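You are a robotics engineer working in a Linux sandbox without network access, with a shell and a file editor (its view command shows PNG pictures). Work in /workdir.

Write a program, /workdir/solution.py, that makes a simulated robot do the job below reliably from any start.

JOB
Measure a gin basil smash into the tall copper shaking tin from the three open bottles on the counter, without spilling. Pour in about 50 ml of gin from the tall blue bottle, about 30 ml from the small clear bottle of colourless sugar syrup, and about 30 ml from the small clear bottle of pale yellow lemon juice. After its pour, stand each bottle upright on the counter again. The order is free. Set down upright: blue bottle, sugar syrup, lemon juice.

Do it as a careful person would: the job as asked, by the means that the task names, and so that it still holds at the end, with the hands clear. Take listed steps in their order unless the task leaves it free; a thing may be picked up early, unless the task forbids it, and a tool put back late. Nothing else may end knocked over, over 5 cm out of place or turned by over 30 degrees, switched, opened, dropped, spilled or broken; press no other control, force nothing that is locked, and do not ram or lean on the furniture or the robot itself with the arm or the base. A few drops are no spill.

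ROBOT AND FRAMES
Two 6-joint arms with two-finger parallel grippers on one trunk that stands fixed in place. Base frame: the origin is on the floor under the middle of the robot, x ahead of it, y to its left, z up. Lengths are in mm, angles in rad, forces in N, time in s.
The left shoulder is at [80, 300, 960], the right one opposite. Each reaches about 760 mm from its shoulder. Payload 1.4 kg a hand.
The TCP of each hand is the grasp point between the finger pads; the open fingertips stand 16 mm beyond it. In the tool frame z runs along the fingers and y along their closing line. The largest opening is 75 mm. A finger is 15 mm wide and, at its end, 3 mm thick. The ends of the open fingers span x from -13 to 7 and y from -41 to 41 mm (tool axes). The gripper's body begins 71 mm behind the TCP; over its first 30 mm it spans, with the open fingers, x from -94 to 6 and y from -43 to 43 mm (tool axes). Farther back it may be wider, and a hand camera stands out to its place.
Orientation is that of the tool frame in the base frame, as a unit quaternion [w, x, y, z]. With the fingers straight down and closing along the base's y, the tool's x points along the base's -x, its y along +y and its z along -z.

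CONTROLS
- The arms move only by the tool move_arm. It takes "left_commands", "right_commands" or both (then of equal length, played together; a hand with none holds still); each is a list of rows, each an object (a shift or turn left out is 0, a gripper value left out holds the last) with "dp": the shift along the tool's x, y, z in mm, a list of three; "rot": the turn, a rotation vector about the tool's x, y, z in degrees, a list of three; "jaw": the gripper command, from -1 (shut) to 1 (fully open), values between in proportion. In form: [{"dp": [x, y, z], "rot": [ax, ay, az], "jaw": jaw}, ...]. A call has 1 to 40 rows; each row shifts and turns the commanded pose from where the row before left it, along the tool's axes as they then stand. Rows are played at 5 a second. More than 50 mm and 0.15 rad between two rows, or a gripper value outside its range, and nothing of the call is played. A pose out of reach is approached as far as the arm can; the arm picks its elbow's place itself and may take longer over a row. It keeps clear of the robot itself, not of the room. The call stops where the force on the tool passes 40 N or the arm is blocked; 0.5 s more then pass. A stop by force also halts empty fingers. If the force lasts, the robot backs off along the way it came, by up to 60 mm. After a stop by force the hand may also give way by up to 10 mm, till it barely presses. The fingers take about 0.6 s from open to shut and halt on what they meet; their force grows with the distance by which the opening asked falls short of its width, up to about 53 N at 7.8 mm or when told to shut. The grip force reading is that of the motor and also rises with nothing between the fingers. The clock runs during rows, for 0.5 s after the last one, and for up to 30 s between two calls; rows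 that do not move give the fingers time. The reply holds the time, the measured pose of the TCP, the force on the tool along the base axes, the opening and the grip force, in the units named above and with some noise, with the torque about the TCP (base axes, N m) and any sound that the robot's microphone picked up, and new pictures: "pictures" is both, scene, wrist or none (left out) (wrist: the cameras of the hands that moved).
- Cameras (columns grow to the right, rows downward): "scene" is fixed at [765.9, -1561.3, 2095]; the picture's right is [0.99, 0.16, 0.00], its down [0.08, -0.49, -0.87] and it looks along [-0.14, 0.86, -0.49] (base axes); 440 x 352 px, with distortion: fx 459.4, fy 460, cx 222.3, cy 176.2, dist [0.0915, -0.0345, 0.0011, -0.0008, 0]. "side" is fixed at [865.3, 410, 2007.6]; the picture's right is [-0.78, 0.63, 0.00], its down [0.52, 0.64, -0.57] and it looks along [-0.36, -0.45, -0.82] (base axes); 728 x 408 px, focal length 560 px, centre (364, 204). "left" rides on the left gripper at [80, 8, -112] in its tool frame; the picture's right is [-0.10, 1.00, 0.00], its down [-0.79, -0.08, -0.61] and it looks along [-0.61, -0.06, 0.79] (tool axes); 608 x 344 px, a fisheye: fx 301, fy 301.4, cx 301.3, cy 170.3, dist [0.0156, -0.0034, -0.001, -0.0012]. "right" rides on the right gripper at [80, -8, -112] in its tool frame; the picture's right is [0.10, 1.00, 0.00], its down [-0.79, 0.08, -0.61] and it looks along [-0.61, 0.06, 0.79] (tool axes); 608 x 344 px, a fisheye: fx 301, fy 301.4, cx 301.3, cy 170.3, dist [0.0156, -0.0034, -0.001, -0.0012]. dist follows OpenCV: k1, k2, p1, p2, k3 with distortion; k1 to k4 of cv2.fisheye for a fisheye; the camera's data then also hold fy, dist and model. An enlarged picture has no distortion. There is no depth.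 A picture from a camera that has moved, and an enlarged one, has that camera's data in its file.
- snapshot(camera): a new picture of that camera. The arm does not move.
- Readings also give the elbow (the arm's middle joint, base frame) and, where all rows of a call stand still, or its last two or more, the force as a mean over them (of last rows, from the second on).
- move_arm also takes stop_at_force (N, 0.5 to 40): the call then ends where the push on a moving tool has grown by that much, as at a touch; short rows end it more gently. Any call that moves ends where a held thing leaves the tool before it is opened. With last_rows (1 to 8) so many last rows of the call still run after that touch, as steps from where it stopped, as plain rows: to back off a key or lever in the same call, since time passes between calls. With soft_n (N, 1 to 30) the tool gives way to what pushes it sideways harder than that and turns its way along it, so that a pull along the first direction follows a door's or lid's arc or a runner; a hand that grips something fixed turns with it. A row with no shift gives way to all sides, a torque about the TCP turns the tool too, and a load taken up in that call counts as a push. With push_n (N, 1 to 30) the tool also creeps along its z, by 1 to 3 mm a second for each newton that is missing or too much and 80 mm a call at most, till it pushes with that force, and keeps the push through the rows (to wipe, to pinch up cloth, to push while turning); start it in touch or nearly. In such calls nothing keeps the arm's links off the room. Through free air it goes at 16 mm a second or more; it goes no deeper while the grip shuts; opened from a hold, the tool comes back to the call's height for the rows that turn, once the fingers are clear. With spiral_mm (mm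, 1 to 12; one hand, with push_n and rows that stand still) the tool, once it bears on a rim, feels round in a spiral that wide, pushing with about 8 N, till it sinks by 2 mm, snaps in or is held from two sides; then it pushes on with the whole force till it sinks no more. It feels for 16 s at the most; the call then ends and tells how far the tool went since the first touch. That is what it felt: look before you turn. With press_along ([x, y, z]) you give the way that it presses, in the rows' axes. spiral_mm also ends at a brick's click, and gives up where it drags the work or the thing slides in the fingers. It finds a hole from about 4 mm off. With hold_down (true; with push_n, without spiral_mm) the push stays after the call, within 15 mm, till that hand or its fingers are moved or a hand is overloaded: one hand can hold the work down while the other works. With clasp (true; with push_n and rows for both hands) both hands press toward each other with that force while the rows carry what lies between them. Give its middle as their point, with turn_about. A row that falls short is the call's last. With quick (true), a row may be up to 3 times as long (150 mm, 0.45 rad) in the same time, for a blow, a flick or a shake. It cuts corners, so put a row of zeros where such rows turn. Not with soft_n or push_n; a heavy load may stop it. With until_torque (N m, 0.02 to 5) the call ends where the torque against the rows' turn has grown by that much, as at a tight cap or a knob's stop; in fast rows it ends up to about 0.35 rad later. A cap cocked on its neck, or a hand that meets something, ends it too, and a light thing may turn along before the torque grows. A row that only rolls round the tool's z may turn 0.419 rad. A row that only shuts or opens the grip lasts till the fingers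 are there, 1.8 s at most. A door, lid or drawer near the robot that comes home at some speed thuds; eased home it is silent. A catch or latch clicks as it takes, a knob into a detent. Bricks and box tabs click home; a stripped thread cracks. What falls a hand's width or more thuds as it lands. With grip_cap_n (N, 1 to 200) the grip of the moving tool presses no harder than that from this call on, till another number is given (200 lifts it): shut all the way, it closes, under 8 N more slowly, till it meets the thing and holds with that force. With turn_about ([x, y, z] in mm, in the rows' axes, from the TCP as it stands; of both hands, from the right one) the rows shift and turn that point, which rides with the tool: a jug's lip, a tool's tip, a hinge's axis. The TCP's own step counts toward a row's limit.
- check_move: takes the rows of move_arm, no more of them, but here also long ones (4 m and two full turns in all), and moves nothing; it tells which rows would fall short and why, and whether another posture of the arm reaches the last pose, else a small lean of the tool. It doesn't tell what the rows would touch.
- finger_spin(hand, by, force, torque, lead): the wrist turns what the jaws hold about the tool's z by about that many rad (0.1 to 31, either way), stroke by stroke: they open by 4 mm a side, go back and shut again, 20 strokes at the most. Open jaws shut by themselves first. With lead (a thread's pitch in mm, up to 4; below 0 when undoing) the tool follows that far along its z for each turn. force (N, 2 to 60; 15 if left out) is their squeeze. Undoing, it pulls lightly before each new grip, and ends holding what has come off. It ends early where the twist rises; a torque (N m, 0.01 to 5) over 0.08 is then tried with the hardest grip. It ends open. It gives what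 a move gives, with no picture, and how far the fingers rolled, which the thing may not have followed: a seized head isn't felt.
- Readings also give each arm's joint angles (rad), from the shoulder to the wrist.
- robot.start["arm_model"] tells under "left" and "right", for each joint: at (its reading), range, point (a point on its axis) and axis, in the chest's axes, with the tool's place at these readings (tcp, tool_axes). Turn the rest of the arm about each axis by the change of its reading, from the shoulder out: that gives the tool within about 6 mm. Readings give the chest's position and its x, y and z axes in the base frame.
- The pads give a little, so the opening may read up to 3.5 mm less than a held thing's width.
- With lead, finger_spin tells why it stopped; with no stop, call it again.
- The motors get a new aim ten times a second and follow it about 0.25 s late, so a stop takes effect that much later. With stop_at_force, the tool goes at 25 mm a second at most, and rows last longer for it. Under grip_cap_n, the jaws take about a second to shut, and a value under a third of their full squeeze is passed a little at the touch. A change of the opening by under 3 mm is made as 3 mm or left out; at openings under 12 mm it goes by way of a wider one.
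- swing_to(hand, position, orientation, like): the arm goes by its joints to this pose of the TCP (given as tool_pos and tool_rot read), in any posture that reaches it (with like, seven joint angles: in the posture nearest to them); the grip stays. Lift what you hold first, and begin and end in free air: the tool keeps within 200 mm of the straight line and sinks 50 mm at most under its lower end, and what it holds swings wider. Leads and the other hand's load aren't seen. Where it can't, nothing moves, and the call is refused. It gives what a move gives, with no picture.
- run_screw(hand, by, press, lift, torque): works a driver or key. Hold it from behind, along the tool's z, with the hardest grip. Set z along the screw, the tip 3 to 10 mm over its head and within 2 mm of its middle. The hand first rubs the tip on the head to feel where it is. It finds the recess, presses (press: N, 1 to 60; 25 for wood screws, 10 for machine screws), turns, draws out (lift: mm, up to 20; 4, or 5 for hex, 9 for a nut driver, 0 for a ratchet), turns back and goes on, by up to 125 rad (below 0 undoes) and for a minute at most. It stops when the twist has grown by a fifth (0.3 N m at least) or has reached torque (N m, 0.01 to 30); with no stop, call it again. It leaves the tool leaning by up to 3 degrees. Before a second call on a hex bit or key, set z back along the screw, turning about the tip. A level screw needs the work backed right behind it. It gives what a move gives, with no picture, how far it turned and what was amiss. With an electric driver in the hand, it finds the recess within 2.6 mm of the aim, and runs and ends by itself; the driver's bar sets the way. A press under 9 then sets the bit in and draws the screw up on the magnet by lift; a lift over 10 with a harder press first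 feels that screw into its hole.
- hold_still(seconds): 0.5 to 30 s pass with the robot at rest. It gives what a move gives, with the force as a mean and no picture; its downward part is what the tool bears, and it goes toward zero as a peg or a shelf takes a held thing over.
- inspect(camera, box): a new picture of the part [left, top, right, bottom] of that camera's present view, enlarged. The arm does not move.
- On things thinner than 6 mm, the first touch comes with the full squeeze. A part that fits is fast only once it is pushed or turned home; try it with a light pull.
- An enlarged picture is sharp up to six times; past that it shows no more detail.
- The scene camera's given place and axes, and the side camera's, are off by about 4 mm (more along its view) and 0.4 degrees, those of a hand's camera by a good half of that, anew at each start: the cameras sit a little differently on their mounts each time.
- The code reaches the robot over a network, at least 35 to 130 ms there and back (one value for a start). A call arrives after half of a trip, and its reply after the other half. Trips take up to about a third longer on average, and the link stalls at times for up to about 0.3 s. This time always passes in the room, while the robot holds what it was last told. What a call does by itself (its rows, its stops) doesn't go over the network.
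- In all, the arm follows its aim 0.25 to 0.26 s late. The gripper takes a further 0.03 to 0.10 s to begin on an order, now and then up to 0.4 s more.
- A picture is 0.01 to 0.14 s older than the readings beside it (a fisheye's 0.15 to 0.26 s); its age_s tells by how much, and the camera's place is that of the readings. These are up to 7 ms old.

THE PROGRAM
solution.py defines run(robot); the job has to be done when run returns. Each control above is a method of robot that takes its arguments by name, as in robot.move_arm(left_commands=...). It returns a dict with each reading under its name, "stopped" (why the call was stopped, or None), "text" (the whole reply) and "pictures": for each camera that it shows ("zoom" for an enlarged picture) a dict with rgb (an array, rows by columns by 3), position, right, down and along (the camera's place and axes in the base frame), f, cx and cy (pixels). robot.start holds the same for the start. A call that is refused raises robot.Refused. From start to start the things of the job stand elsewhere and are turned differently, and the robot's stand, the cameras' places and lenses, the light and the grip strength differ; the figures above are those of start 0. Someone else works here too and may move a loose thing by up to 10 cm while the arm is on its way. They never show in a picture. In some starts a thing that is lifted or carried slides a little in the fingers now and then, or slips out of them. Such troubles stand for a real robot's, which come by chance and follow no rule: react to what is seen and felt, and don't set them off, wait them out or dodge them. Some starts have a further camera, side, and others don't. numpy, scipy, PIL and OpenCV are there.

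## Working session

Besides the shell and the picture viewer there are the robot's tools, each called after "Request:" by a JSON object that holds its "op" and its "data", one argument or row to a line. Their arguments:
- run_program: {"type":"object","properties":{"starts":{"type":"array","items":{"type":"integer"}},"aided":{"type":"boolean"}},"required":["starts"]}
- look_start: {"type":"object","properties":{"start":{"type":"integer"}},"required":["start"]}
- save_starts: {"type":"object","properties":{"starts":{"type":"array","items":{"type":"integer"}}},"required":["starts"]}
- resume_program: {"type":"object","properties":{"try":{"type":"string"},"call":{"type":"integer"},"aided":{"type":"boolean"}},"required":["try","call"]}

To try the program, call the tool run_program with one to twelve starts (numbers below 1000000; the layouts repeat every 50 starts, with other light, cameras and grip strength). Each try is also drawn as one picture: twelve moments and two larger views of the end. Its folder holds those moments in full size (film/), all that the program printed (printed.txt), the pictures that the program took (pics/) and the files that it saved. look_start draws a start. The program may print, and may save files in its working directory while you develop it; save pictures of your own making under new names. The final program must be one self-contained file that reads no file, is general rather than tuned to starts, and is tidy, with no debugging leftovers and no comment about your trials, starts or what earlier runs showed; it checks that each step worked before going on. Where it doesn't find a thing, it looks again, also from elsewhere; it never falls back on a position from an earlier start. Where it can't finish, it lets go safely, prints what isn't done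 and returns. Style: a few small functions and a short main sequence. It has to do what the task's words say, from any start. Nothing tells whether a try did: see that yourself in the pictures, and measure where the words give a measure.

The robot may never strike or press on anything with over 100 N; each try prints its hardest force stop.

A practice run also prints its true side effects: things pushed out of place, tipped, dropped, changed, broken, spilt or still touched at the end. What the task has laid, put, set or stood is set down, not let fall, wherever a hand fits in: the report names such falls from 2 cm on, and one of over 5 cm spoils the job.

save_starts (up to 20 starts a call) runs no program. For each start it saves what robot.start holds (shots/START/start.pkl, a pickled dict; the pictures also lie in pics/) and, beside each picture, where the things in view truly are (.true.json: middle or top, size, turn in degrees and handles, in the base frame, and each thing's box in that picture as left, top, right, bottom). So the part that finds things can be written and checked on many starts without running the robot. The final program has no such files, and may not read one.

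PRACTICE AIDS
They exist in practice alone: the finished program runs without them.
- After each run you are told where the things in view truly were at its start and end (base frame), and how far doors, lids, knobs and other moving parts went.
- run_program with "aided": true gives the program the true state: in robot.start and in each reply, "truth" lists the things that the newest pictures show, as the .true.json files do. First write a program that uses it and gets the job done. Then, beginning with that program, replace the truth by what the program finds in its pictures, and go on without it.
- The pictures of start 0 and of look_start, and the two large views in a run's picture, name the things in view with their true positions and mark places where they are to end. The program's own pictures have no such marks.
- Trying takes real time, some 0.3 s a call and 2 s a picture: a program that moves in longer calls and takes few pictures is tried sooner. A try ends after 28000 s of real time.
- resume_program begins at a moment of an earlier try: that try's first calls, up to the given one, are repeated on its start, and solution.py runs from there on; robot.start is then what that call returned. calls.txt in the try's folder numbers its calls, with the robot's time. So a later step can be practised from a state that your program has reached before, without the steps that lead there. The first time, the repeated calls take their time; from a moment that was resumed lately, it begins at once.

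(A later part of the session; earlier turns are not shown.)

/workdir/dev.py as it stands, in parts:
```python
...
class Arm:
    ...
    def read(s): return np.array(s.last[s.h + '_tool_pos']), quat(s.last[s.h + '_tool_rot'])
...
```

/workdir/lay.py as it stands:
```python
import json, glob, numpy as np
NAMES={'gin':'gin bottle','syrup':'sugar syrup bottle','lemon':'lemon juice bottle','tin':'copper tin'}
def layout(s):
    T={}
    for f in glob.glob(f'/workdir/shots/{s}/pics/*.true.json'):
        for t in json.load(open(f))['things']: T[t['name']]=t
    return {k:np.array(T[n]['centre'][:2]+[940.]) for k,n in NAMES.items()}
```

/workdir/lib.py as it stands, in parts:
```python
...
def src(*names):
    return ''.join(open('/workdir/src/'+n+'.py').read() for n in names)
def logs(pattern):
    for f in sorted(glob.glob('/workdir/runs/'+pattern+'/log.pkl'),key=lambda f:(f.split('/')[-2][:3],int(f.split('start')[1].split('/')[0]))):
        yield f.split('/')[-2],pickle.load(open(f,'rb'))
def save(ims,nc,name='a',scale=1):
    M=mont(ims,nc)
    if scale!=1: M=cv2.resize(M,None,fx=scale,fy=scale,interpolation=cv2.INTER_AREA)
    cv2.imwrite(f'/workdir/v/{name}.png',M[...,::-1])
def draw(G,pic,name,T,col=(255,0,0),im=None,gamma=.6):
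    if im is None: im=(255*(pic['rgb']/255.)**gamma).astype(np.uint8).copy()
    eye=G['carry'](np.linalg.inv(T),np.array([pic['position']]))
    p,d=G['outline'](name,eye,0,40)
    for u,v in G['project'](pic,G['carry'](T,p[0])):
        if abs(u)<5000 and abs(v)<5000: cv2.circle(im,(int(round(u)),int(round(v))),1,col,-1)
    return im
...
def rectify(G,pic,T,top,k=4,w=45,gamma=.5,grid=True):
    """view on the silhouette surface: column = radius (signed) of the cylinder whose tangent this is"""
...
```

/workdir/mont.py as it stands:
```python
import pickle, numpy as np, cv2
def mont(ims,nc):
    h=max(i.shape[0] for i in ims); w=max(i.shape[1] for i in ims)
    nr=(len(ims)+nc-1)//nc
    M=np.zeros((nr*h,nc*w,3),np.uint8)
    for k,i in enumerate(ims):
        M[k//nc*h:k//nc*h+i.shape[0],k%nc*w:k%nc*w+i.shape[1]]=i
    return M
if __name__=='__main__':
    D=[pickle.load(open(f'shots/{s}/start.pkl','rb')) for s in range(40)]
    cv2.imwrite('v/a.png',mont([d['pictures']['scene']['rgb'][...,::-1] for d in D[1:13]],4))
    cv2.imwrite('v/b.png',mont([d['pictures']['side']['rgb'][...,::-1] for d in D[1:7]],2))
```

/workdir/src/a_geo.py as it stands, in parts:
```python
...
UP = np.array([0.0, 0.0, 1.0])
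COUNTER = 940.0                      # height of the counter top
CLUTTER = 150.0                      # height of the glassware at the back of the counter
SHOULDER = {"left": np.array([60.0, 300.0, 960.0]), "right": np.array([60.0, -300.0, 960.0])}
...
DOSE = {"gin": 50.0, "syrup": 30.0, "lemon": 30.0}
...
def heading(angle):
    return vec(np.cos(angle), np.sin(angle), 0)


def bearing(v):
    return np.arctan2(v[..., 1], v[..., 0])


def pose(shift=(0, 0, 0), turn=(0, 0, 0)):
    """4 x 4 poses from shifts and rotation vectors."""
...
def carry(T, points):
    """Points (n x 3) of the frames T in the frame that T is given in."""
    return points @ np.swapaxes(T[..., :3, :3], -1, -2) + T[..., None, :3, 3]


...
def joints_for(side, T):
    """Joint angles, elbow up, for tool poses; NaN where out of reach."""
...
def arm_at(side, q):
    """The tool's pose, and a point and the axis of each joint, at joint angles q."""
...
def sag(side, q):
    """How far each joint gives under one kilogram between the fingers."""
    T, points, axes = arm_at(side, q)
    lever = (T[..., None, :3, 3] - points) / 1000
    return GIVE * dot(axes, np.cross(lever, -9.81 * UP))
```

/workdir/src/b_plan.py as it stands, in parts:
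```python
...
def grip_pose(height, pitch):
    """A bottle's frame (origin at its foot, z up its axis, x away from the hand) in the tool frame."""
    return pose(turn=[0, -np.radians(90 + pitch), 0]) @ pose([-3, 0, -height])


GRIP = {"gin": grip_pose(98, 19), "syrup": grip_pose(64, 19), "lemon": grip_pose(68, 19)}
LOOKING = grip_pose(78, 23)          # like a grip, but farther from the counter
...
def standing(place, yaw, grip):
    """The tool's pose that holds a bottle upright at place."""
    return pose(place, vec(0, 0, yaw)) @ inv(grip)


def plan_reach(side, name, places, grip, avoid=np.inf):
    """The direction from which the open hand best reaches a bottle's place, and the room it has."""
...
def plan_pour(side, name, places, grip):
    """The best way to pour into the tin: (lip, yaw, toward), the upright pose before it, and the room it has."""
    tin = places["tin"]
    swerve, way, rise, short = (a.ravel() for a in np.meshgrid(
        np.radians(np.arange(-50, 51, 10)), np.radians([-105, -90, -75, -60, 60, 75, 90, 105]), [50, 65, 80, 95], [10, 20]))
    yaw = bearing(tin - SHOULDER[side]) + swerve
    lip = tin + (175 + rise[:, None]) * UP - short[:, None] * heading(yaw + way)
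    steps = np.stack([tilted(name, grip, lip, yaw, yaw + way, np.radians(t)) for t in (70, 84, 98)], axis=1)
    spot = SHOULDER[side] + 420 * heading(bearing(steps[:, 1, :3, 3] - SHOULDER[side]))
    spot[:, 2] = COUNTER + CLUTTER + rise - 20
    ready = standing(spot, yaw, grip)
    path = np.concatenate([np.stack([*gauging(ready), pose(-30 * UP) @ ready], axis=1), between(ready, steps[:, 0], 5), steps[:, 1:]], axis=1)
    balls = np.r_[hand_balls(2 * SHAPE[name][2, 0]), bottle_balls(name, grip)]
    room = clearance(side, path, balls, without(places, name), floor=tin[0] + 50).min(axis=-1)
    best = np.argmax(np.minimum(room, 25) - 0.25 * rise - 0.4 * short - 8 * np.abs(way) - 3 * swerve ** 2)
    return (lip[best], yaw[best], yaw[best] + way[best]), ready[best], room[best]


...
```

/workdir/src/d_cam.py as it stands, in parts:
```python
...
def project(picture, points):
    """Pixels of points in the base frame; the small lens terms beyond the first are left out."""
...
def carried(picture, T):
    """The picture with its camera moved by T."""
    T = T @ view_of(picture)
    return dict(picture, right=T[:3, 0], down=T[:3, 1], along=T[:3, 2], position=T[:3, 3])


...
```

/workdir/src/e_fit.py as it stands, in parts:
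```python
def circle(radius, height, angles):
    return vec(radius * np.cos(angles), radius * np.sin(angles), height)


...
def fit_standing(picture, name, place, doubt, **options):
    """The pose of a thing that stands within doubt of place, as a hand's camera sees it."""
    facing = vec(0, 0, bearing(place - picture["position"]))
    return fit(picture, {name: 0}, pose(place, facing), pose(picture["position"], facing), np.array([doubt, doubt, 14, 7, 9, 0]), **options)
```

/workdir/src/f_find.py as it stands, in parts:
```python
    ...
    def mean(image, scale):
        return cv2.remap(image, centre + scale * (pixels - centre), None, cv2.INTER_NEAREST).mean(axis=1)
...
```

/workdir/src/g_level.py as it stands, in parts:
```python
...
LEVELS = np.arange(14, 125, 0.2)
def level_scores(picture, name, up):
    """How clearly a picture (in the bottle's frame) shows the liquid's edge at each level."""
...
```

```bash
cd /workdir; cat > t6.py <<'E'
from lib import *
from scipy.optimize import least_squares
exec(src('a_geo','b_plan'))
for n,L in logs('033_start*'):
    E=[e for e in L if e['tag']=='cal']
    if len(E)<6: continue
    s=E[0]['side']; Q=np.array([joints_for(s,e['read']) for e in E]); C=np.array([e['true']['centre'] for e in E]); TL=np.array([e['true']['tilt'] for e in E])
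    Qc=np.array([joints_for(s,e['command']) for e in E])
    def model(x,mode):
        q=Q+np.radians(x[:6])
        if mode>=1: q=q+x[11]*.6*sag(s,Q)*[0,1,1,0,0,0]+x[12]*.6*sag(s,Q)*[0,0,0,1,1,1]
        B=arm_at(s,q)[0]@GRIP['gin']@pose([x[6],x[7],x[8]+98],np.radians([x[9],x[10],0]))
        return carry(B,np.array([[0,0,42.5]]))[:,0],np.degrees(np.arccos(B[:,2,2]))
    for mode in (0,1):
        def res(x):
            c,t=model(x,mode); return np.r_[(c-C).ravel(),(t-TL)*2*(TL>20),x[:6]/2,x[6:9]/[3,1,4],x[9:11]/[.5,2],x[11:]/.3]
        r=least_squares(res,np.zeros(13),loss='soft_l1',f_scale=2); c,t=model(r.x,mode)
        print(n,s,mode,'dq',r.x[:6],'inhand',r.x[6:11],'give',r.x[11:].round(2)*100,'rms',np.sqrt(((c-C)**2).mean(axis=0)))
    c0,t0=model(np.zeros(13),0)
    for i in range(len(E)): print('   ',np.degrees(Q[i]).round(0),'raw',C[i]-c0[i],'%.1f'%(TL[i]-t0[i]),'res',C[i]-c[i],'%.1f'%(TL[i]-t[i]),TL[i])
E
python3 t6.py
```

```text
033_start1 right 0 dq [ 0.5  0.1 -0.9  0.2 -0.2 -0. ] inhand [-9.4 -0.3 -1.8  0.1 -1.7] give [0. 0.] rms [2.6 2.9 2.8]
033_start1 right 1 dq [ 0.4 -0.4 -1.1 -0.  -0.2  0. ] inhand [-9.6 -0.1 -2.1  0.  -1.7] give [21. -3.] rms [2.6 2.9 2.8]
    [ 24.  -5. 113.   2.  90.  -1.] raw [-10.9  -1.9   5.1] -1.6 res [-0.9 -1.3  1.7] -1.3 0
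    [ 48.  -5.  83.  36. 119.  11.] raw [-13.    2.9   4.5] -0.9 res [-0.6  3.5  1. ] 0.3 1
    [17. -4. 94. 12. 52. 57.] raw [-12.2  -2.    5. ] -0.0 res [-0.5  0.2  0.5] 0.1 63
    [17. -4. 93.  9. 89. 65.] raw [-11.7  -0.9   5.4] 0.6 res [ 0.3 -6.4  1. ] 0.2 64
    [33. 33. 47. 18. 78. 64.] raw [-13.3   1.5   3.1] -0.0 res [-0.1  0.7  0.1] -0.3 64
    [ 48.  -2.  79.  37. 126.  14.] raw [-11.4   2.2   4.2] 0.2 res [1.2 1.1 1.1] -0.9 1
    [19. 39. 34. 33. 34. 51.] raw [-9.9 -5.7  3.2] -0.6 res [ 0.5 -1.   0. ] -0.3 62
    [15. 31. 45. 31. 34. 51.] raw [-10.3  -4.2   3.1] -0.0 res [ 0.2 -0.  -0.6] 0.4 64
    [19. -1. 83. 28. 89. -2.] raw [-9.4 -2.6  5.9] -0.3 res [ 1.6 -2.3  2.5] -1.0 1
    [ 22.   5.  64.  43. 120.  11.] raw [-10.7   0.5   3. ] 0.2 res [ 1.  -4.6 -0. ] -0.9 1
    [37. 29. 35. 46. 83. -3.] raw [-14.2  -1.3  -2. ] 3.1 res [-3.7  2.8 -4.5] 2.4 4
    [36.  0. 99.  1. 63. 60.] raw [-19.2  -0.1   1.8] -0.2 res [-7.8  3.3 -2.6] -0.2 63
    [ 20. -12.  93.  29.  88.  -2.] raw [-13.2  -3.   -3.9] 3.2 res [-2.1 -2.  -7.7] 3.3 5
033_start17 right 0 dq [ 0.5  0.3 -0.   1.2  2.5  3. ] inhand [4.9 0.2 1.4 0.1 1.4] give [0. 0.] rms [0.7 0.9 0.5]
033_start17 right 1 dq [ 0.4  0.2 -0.1  1.   2.4  3.1] inhand [5.  0.2 1.2 0.1 1.4] give [4. 4.] rms [0.7 0.9 0.4]
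    [ 34.  -8. 117.  -0.  91.  -2.] raw [ 6.  -0.  -5.1] -1.5 res [ 0.3 -0.3 -0.1] -1.2 1
    [ 41.  -5.  83.  34. 120.   8.] raw [ 5.9 -3.6 -3.5] -1.3 res [ 0.8 -1.1 -0.6] -0.7 2
    [ 9. -5. 95.  9. 51. 58.] raw [ 9.   0.6 -5.2] 3.2 res [-0.7 -0.3  0.2] 0.1 66
    [ 9. -4. 95.  7. 90. 63.] raw [ 6.6 -4.4 -5.7] 1.9 res [-0.2  0.2  0.4] -0.4 64
    [26. 32. 49. 16. 79. 62.] raw [ 7.3  1.9 -7.1] 2.4 res [-0.9  1.6 -0.2] -0.1 65
    [ 41.  -3.  81.  34. 128.  11.] raw [ 4.6 -3.1 -2.2] -2.3 res [-0.1  0.1  0. ] -0.5 1
    [11. 37. 40. 25. 34. 53.] raw [10.4  4.2 -4.6] 3.7 res [ 1.1 -1.4  1. ] 0.3 66
    [ 7. 30. 48. 26. 34. 53.] raw [10.6  5.  -6.2] 3.8 res [ 0.9  0.3 -0.5] 0.4 67
    [ 15.   5.  65.  41. 121.   8.] raw [ 3.9 -5.1 -2.8] -2.2 res [ 0.3 -0.8  0.2] -0.7 1
    [30. 26. 41. 42. 83. -4.] raw [ 5.1  3.3 -5.8] -0.9 res [-0.9  1.4  0.1] -1.5 1
033_start28 left 0 dq [-0.6  1.  -0.3  1.3 -0.9  3.4] inhand [-0.1  1.  -2.5 -0.  -0.6] give [0. 0.] rms [1.1 1.3 1. ]
033_start28 left 1 dq [-0.7  0.7 -0.4  0.2 -1.1  3.4] inhand [-0.3  0.6 -2.8  0.  -0. ] give [11. 14.] rms [1.1 1.3 0.8]
    [-41.  11.  95.   3.  90.  -4.] raw [  1.4  -1.3 -16.1] -4.0 res [ 2.4  1.1 -1.7] -2.1 0
    [ -4.  -4.  78.  38. 120.   7.] raw [  3.    0.5 -12.1] -2.2 res [-0.5  1.8 -0.3] -0.3 2
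    [-36.  -4.  91.  12.  52.  55.] raw [ 0.1 -1.7 -8.4] 3.5 res [-1.2 -0.2  0.2] -0.3 64
    [-36.  -3.  90.  10.  90.  61.] raw [  3.7  -2.2 -12.6] 2.4 res [ 0.   0.2 -0.9] -0.2 63
    [-19.  35.  41.  21.  79.  61.] raw [  4.8  -1.1 -12.6] 2.7 res [1.6 1.6 1.6] -0.2 64
    [-38.  33.  39.  33.  34.  50.] raw [-0.8 -6.3 -7.7] 4.6 res [-0.3 -3.2  1.1] 0.4 66
    [-33.  -1.  82.  29.  89.  -5.] raw [ -0.6  -4.2 -13.1] -3.2 res [-1.5 -1.6 -0.2] -1.0 1
    [-30.   6.  60.  45. 121.   7.] raw [  2.4  -4.4 -11.9] -1.0 res [-0.5 -1.   0.4] 1.9 3
    [-54.  20.  71.   9.  45.  54.] raw [ -0.8  -3.4 -10.3] 4.9 res [ 0.  -1.1 -0.2] 0.8 65
    [-34.  19.  79.   1.  79. -71.] raw [  1.4  -7.4 -14.2] -5.1 res [ 1.7 -0.5  1.2] -0.5 63
    [-42. -17. 112.   2.  91. -70.] raw [ -0.   -6.2 -12.5] -4.3 res [ 0.  -0.7 -0.4] -0.1 65
    [-32. -13.  90.  30.  88.  -5.] raw [  1.9  -1.2 -12.1] -0.9 res [ 0.4  0.9 -0.2] 2.4 3
    [-23.   4.  82.  14. 127. -64.] raw [  1.8  -6.1 -11.6] -2.7 res [ 0.3 -0.1 -0.1] 0.3 66
    [ -6. -19. 110.   7.  75. -71.] raw [  2.2  -3.5 -11.6] -3.8 res [-1.1  0.7  0.1] 0.9 64
    [-14. -19. 110.   7.  97. -70.] raw [  1.6  -5.5 -11.4] -4.1 res [-0.6 -0.8  0.3] -0.2 65
```

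```bash
cd /workdir; cat > tt.py <<'E'
from lib import *
exec(src('a_geo','b_plan','c_hand','d_cam','e_fit','f_find','g_level'))
G=globals(); ims=[]
for pat in('014_start*','02[12]_start*','032_start*'):
  for n,L in logs(pat):
    for e in L:
        if e['tag'] in('stand','pre') and e['name']=='syrup':
            B=e.get('B')
            if B is None: B,s=fit_standing(e['pic'],'syrup',np.r_[e['true']['syrup']['centre'][:2],940.],25)
            eye=carry(inv(B),np.array([e['pic']['position']]))[0]
            im=rectify(G,e['pic'],B,100,k=3,w=38,gamma=.6,grid=False)
            cv2.putText(im,'%s %d %d'%(n[:3]+n[9:],np.hypot(*eye[:2]),eye[2]),(2,14),0,.5,(255,255,0)); ims.append(im)
print(len(ims)); save(ims[:24],8)
E
python3 tt.py
```

```text
Traceback (most recent call last):
  File "/workdir/tt.py", line 7, in <module>
    if e['tag'] in('stand','pre') and e['name']=='syrup':
       ~^^^^^^^
KeyError: 'tag'
```

View /workdir/v/a.png

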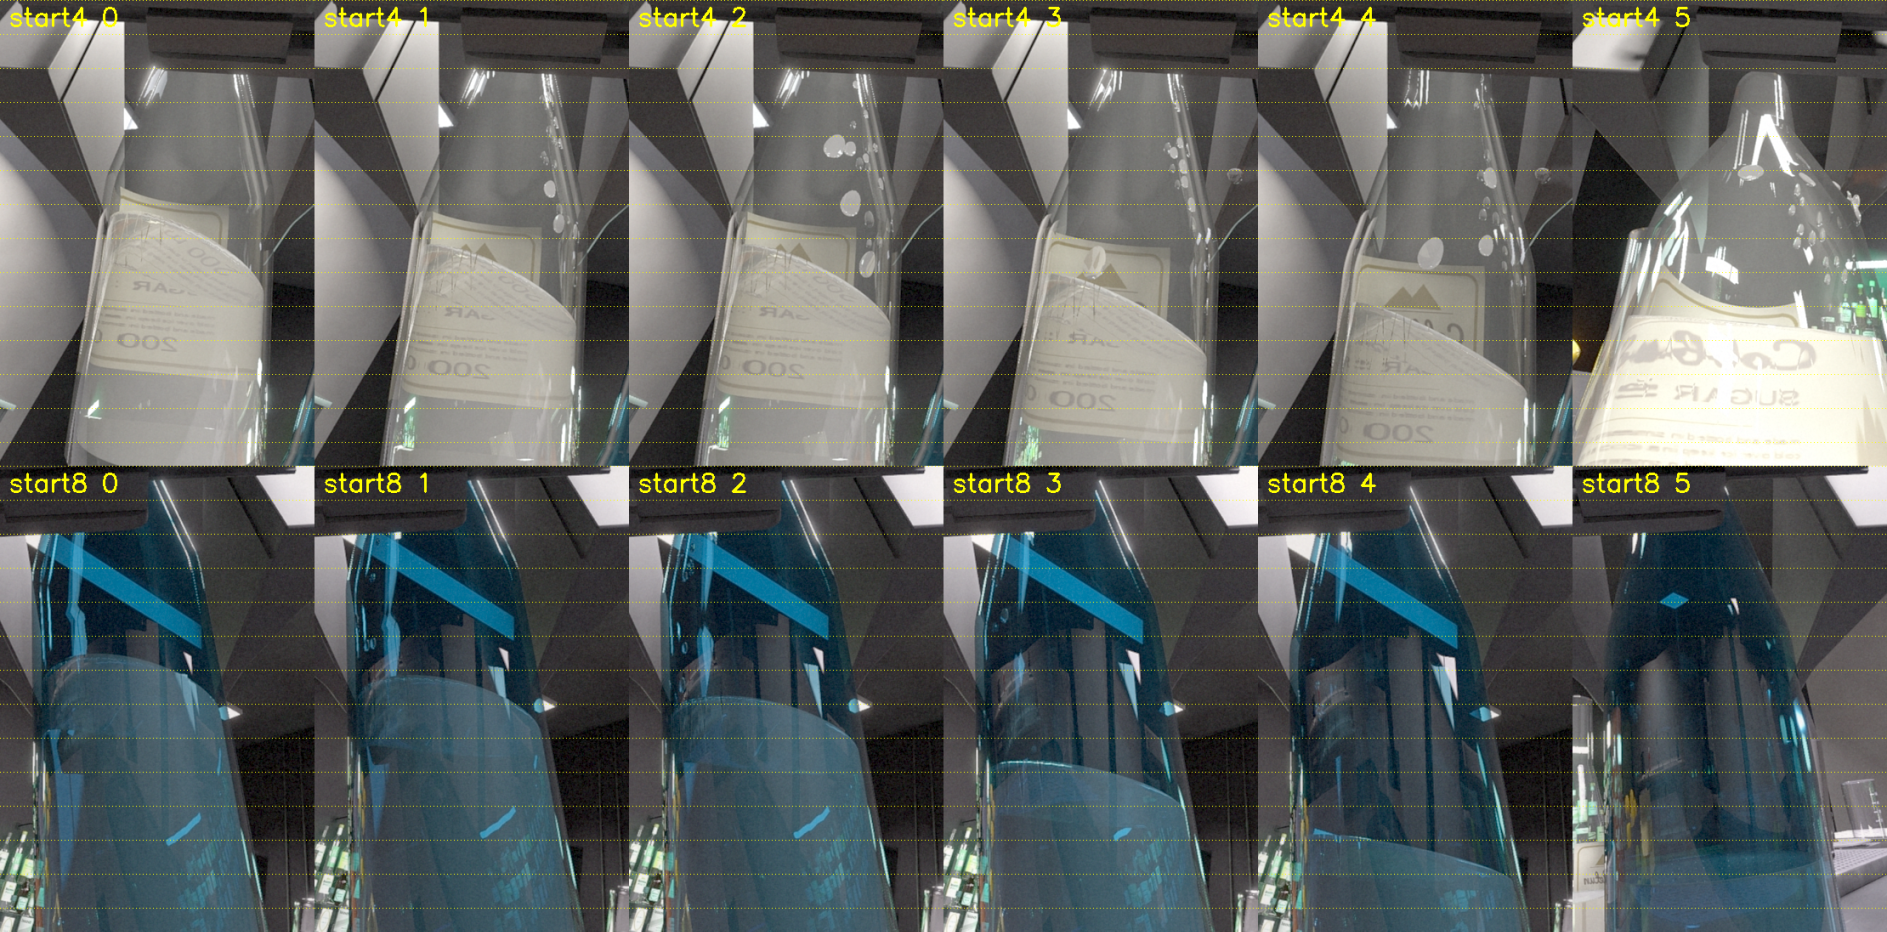

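```bash
cd /workdir; sed -i "s/if e\['tag'\] in('stand','pre') and/if e.get('tag') in('stand','pre') and/" tt.py; python3 tt.py && echo done
```

```text
15
done
```

View /workdir/v/a.png

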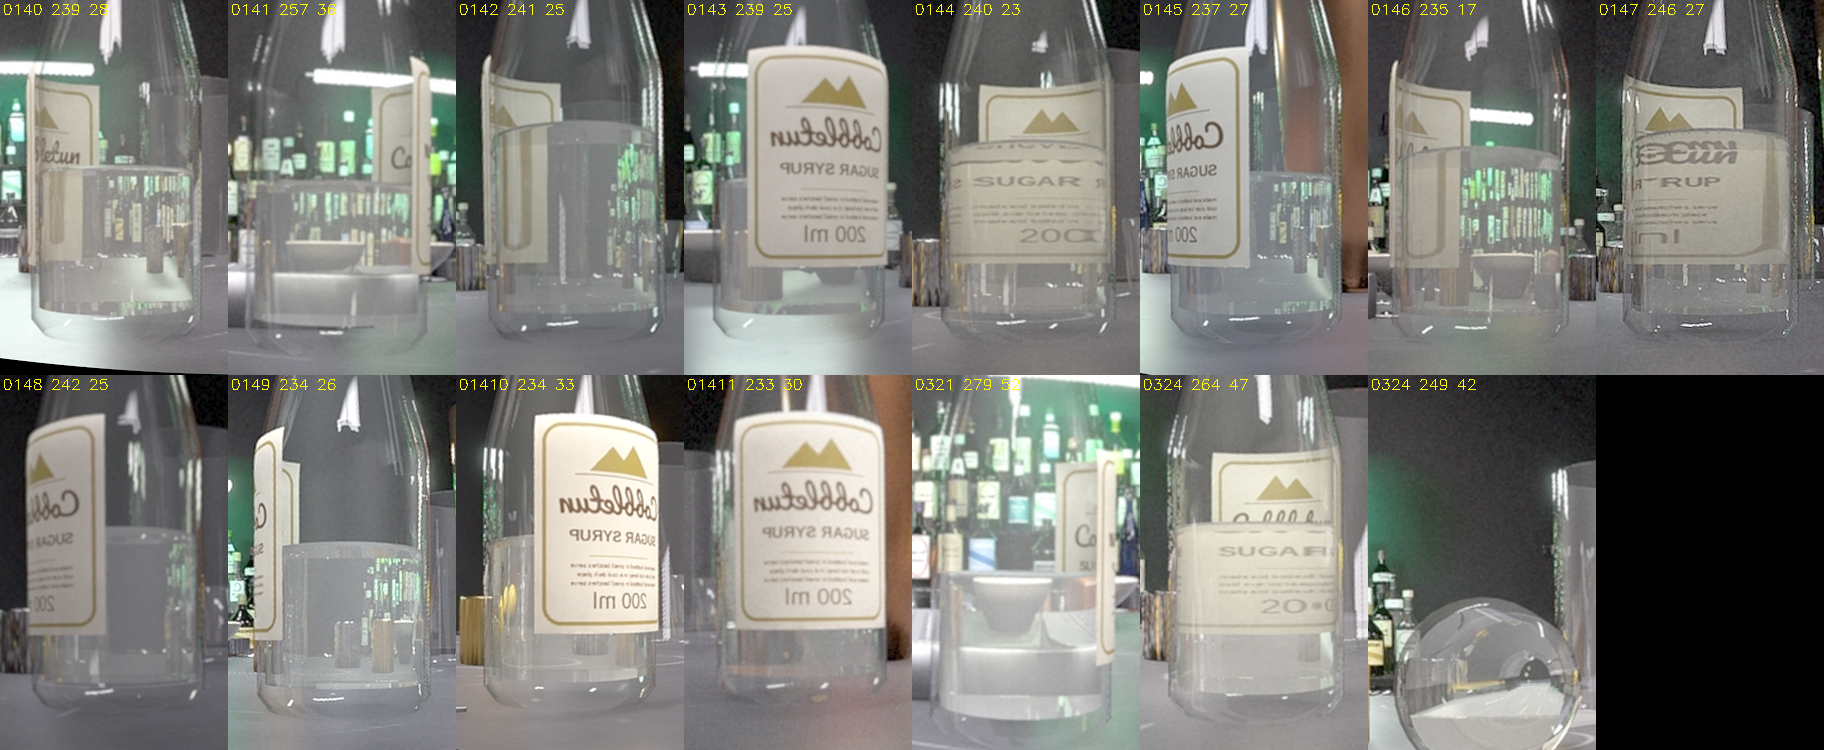

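```bash
cd /workdir; cat > tt.py <<'E'
from lib import *
exec(src('a_geo','b_plan','c_hand','d_cam','e_fit','f_find','g_level'))
G=globals(); ims=[]
for pat in('014_start*','032_start1'):
  for n,L in logs(pat):
    for e in L:
        if e.get('tag') in('stand','pre') and e['name']=='syrup':
            B=e.get('B')
            if B is None: B,s=fit_standing(e['pic'],'syrup',np.r_[e['true']['syrup']['centre'][:2],940.],25)
            pic=carried(e['pic'],inv(B))
            ring = circle(26.5, 0, bearing(pic["position"]) + np.linspace(-1.3, 1.3, 150))
            H=np.arange(90,0,-.25)
            strip=cv2.remap(pic['rgb'],project(pic,ring+H[:,None,None]*UP).astype(np.float32),None,cv2.INTER_LINEAR)
            sc=level_scores(pic,'syrup',UP); pl=np.zeros((len(H),70,3),np.uint8)
            for y,h in enumerate(H): pl[y,:int(np.interp(h,LEVELS,sc)*35)]=255
            im=np.hstack([(255*(strip/255.)**.7).astype(np.uint8),pl])
            cv2.putText(im,'%s'%(n[:3]+n[9:]),(2,14),0,.5,(255,255,0)); ims.append(im)
print(len(ims)); save(ims[:24],7)
E
python3 tt.py
```

```text
13
```

View /workdir/v/a.png

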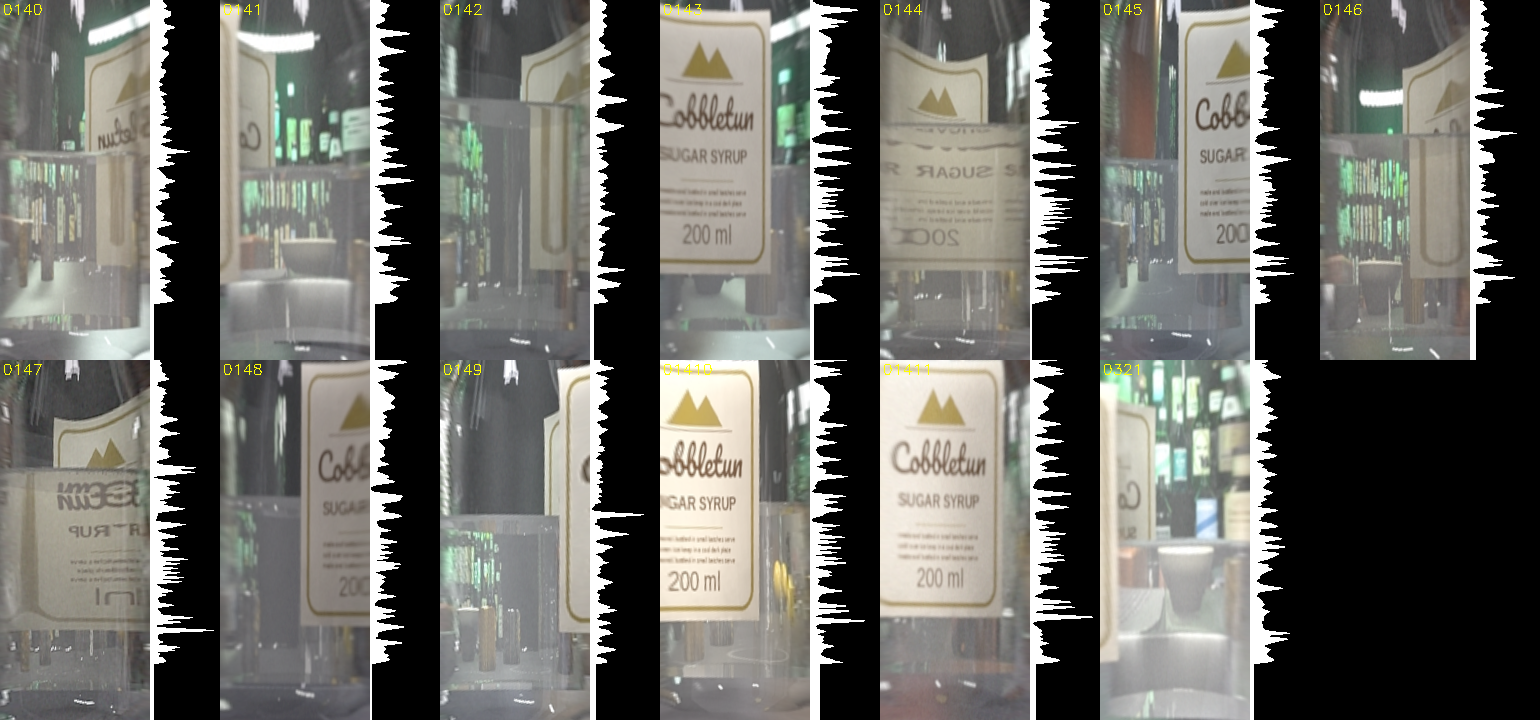

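```bash
cd /workdir; cp -r src src_v1; python3 - <<'E'
s=open('src/b_plan.py').read()
s=s.replace('GRIP = {"gin": grip_pose(98, 19), "syrup": grip_pose(64, 19), "lemon": grip_pose(68, 19)}','GRIP = {"gin": grip_pose(94, 19), "syrup": grip_pose(56, 23), "lemon": grip_pose(56, 23)}')
s=s.replace("np.radians([-105, -90, -75, -60, 60, 75, 90, 105]), [50, 65, 80, 95], [10, 20]))","np.radians([-105, -90, -75, 75, 90, 105]), [45, 55, 65, 80, 95], [10, 20]))")
s=s.replace('''    spot = SHOULDER[side] + 420 * heading(bearing(steps[:, 1, :3, 3] - SHOULDER[side]))
    spot[:, 2] = COUNTER + CLUTTER + rise - 20
    ready = standing(spot, yaw, grip)
''','''    out = bearing(steps[:, 1, :3, 3] - SHOULDER[side])
    ready = standing(SHOULDER[side] + 420 * heading(out) + (110 + rise[:, None]) * UP, out + 0.35 * np.sign(yaw - out), grip)
''')
s=s.replace("- 8 * np.abs(way) - 3 * swerve ** 2)","- 25 * np.abs(np.cos(way)) - 3 * swerve ** 2)")
open('src/b_plan.py','w').write(s)
E
cat > t_plan.py <<'E'
from lib import *
exec(src('a_geo','b_plan'))
from lay import *
from multiprocessing import Pool
def one(s):
    P=layout(s); o=f'{s:2d} '
    for n in DOSE:
        o+=n[0].upper()+': '
        for h in ('left','right'):
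            y,r=plan_reach(h,n,P,GRIP[n]); (lip,yaw,tw),rd,rp=plan_pour(h,n,P,GRIP[n])
            r2=plan_pour(h,n,{'tin':P['tin']},GRIP[n])[2]
            f=lambda x:'  -' if x<-500 else f'{min(x,99):3.0f}'
            o+=f'{h[0]} {f(r)} {f(rp)} {f(r2)} '+(f'(h{lip[2]-1115:.0f} w{np.degrees(tw-yaw):4.0f}) ' if rp>0 else ' '*12)
    return o
with Pool(2) as p: print('\n'.join(p.map(one,range(40))))
E
OMP_NUM_THREADS=1 python3 t_plan.py
```

```text
 0 G: l  57  24  24 (h55 w  90) r  66  24  24 (h55 w -90) S: l  48  28  28 (h95 w -90) r  99  28  28 (h95 w  90) L: l   -  28  28 (h95 w -90) r   -  11  28 (h95 w  90) 
 1 G: l  60  24  24 (h55 w  90) r  86  24  24 (h55 w -90) S: l   -  28  28 (h95 w -90) r  67  28  28 (h95 w -90) L: l  99  28  28 (h95 w -90) r   -  28  28 (h95 w -90) 
 2 G: l  62  22  24 (h55 w  90) r  46  24  24 (h55 w -90) S: l  24  16  28 (h95 w -90) r  46   -   -             L: l  99  28  28 (h95 w -90) r   -   -   -             
 3 G: l  99  24  24 (h55 w  90) r  99  24  24 (h55 w -90) S: l   -  24  28 (h80 w  75) r  84   1  28 (h65 w -90) L: l  99  28  28 (h95 w -90) r   -  27  28 (h95 w -90) 
 4 G: l  94  24  24 (h55 w  90) r  99  24  24 (h55 w -90) S: l   -  25  28 (h95 w -90) r  54  18  28 (h80 w -90) L: l  47  28  28 (h95 w -90) r   -  18  28 (h80 w -90) 
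 5 G: l  99  24  24 (h55 w  90) r  75  24  24 (h55 w -90) S: l  49   1  28 (h65 w -90) r  99  28  28 (h95 w  90) L: l  90   1  28 (h65 w -90) r   -  27  28 (h95 w  90) 
 6 G: l  99   -   -             r  99  24  24 (h55 w -90) S: l   -   -   -             r  99  22  22 (h95 w 105) L: l  47   -   -             r   -  22  22 (h95 w-105) 
 7 G: l  86  24  24 (h55 w  90) r  61  24  24 (h55 w -90) S: l  57  28  28 (h95 w  90) r  93  28  28 (h95 w  90) L: l  35   9  28 (h95 w  90) r   -  18  28 (h95 w  90) 
 8 G: l  99  24  24 (h55 w  90) r  99  24  24 (h55 w -90) S: l   -   1  22 (h65 w  90) r  46 -39  -6             L: l  84  22  22 (h95 w-105) r  51 -39  -6             
 9 G: l  99  24  24 (h55 w  90) r  99  24  24 (h55 w -90) S: l  48 -13  28             r  99   -   -             L: l  88  28  28 (h95 w -90) r   -   -   -             
10 G: l  25  24  24 (h55 w  90) r  29  24  24 (h55 w -90) S: l   -  28  28 (h95 w  90) r  34  28  28 (h95 w -90) L: l  48  28  28 (h95 w -90) r   -  28  28 (h95 w -90) 
11 G: l  61  24  24 (h55 w  90) r  45  24  24 (h55 w -90) S: l  17   7  28 (h95 w -90) r  42  28  28 (h95 w  90) L: l  99  28  28 (h95 w -90) r  55  22  28 (h95 w  90) 
12 G: l  73  24  24 (h55 w  90) r  89  20  20 (h45 w -90) S: l  23  -6  -6             r  39   -   -             L: l  84  -6  -6             r   -   -   -             
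13 G: l  51  24  24 (h55 w  90) r  95  24  24 (h55 w -90) S: l   -  28  28 (h95 w  90) r  47  28  28 (h95 w -90) L: l  78  28  28 (h95 w -90) r  32  28  28 (h95 w -90) 
14 G: l  48  24  24 (h55 w  90) r  45  24  24 (h55 w -90) S: l   -   -   -             r  99  -6  -6             L: l  99   -   -             r   - -23  -6             
15 G: l  78  24  24 (h55 w  90) r  91  24  24 (h55 w -90) S: l   - -13 -13             r  99  28  28 (h95 w  90) L: l  86 -13 -13             r  49  10  28 (h95 w  90) 
16 G: l  64  24  24 (h55 w  90) r  48  22  24 (h65 w -90) S: l  37 -18 -13             r  53  28  28 (h95 w  90) L: l  99 -13 -13             r   -  19  28 (h95 w  90) 
17 G: l  73  24  24 (h55 w  90) r  58  24  24 (h55 w -90) S: l   -  28  28 (h95 w -90) r  41  28  28 (h95 w  90) L: l  99  28  28 (h95 w -90) r   -  28  28 (h95 w  90) 
18 G: l  70  24  24 (h55 w  90) r  69  24  24 (h55 w -90) S: l   -   9  28 (h95 w -90) r  46  28  28 (h95 w  90) L: l  46  28  28 (h95 w -90) r   -  -8  28             
19 G: l  99  24  24 (h55 w  90) r  99   -   -             S: l   -  -6  -6             r   8   -   -             L: l  99  -6  -6             r   -   -   -             
20 G: l  52  24  24 (h55 w  90) r  50  24  24 (h55 w -90) S: l   -  18  18 (h80 w -90) r  63  28  28 (h95 w  90) L: l  99  18  18 (h80 w -90) r   -   9  28 (h80 w  90) 
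21 G: l  45  24  24 (h55 w  75) r  49   -   -             S: l  42   8  28 (h80 w -90) r  99   -   -             L: l  25  28  28 (h95 w -90) r  -8   -   -             
22 G: l  63  26  24 (h80 w  90) r  46  23  24 (h55 w -90) S: l -21   2  28 (h95 w -90) r  34  15  28 (h80 w  90) L: l  99  28  28 (h95 w -90) r  48  -7  28             
23 G: l  99  24  24 (h55 w  90) r  77  24  24 (h55 w -90) S: l   -  -3  18             r  11  28  28 (h95 w  90) L: l  99  -3  18             r   -  20  28 (h95 w  90) 
24 G: l  45  24  24 (h55 w  90) r  71  25  24 (h65 w -90) S: l  73   1  32 (h65 w  90) r  99  16  16 (h80 w  90) L: l  42   1  32 (h65 w  90) r   -  15  16 (h80 w  90) 
25 G: l  74  24  24 (h55 w  90) r  58  24  24 (h55 w -90) S: l -16  28  28 (h95 w -90) r  45   6  28 (h80 w  90) L: l  86  28  28 (h95 w -90) r   -  -3  28             
26 G: l  45  24  24 (h55 w -90) r  55  22  24 (h55 w  90) S: l   -  28  28 (h95 w -90) r  41   5  16 (h80 w -90) L: l  38  28  28 (h95 w -90) r  40  16  16 (h80 w -90) 
27 G: l  99  24  24 (h55 w  90) r  99  24  24 (h55 w -90) S: l  66  -8  16             r  99  28  28 (h95 w  90) L: l  78 -11  16             r   -   9  28 (h80 w -90) 
28 G: l  96  24  24 (h55 w  90) r  79  24  24 (h55 w -90) S: l  33  -2  28             r  85  16  28 (h80 w  90) L: l  88  28  28 (h95 w -90) r   -  13  28 (h95 w  90) 
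29 G: l  72  24  24 (h55 w  90) r  47  24  24 (h55 w -90) S: l   - -17  -6             r  53  28  28 (h95 w  90) L: l  95 -17  -6             r   -   7  28 (h95 w  90) 
30 G: l  99  24  24 (h55 w  90) r  99  24  24 (h55 w -90) S: l   -  -0  22             r  51  28  28 (h95 w  90) L: l  99  22  22 (h95 w-105) r  49  -3  28             
31 G: l  99  24  24 (h55 w  90) r  99  24  24 (h55 w -90) S: l   -  10  18 (h80 w -90) r  55  23  28 (h95 w  90) L: l  99  18  18 (h80 w -90) r   -  17  28 (h80 w -90) 
32 G: l  99  24  24 (h55 w  90) r  94  24  24 (h55 w -90) S: l -16  -6  22             r  64  -6  -6             L: l  46  22  22 (h95 w-105) r   - -23  -6             
33 G: l  99   -   -             r  99  22  24 (h55 w -90) S: l  46   -   -             r  99  22  22 (h95 w 105) L: l  80   -   -             r   -   1  22 (h65 w -90) 
34 G: l  99  24  24 (h55 w  90) r  99  24  24 (h55 w -90) S: l   -   -   -             r  77  28  28 (h95 w  90) L: l  75   -   -             r  -1   6  28 (h95 w  90) 
35 G: l  44   1  24 (h55 w -90) r  51  24  24 (h55 w  90) S: l  77  -6  22             r  99  28  28 (h95 w -90) L: l  40 -24  22             r   -  28  28 (h95 w  90) 
36 G: l  99  24  24 (h55 w  90) r  99  24  24 (h55 w -90) S: l   - -12  28             r  58  28  28 (h95 w  90) L: l  47  28  28 (h95 w -90) r   -   4  28 (h95 w  90) 
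37 G: l  22  24  24 (h55 w  90) r  45  24  24 (h55 w -90) S: l   -  -3  32             r  99  28  28 (h95 w  90) L: l  36   1  32 (h65 w -90) r   9   3  28 (h95 w  90) 
38 G: l  99  24  24 (h55 w  90) r  99  24  24 (h55 w -90) S: l   - -17  22             r  99  28  28 (h95 w  90) L: l  99  22  22 (h95 w-105) r  45  25  28 (h95 w  90) 
39 G: l  99  24  24 (h55 w  90) r  99  24  24 (h55 w -90) S: l   -  28  28 (h95 w -90) r  99 -13 -13             L: l  99  28  28 (h95 w -90) r   - -13 -13             
```

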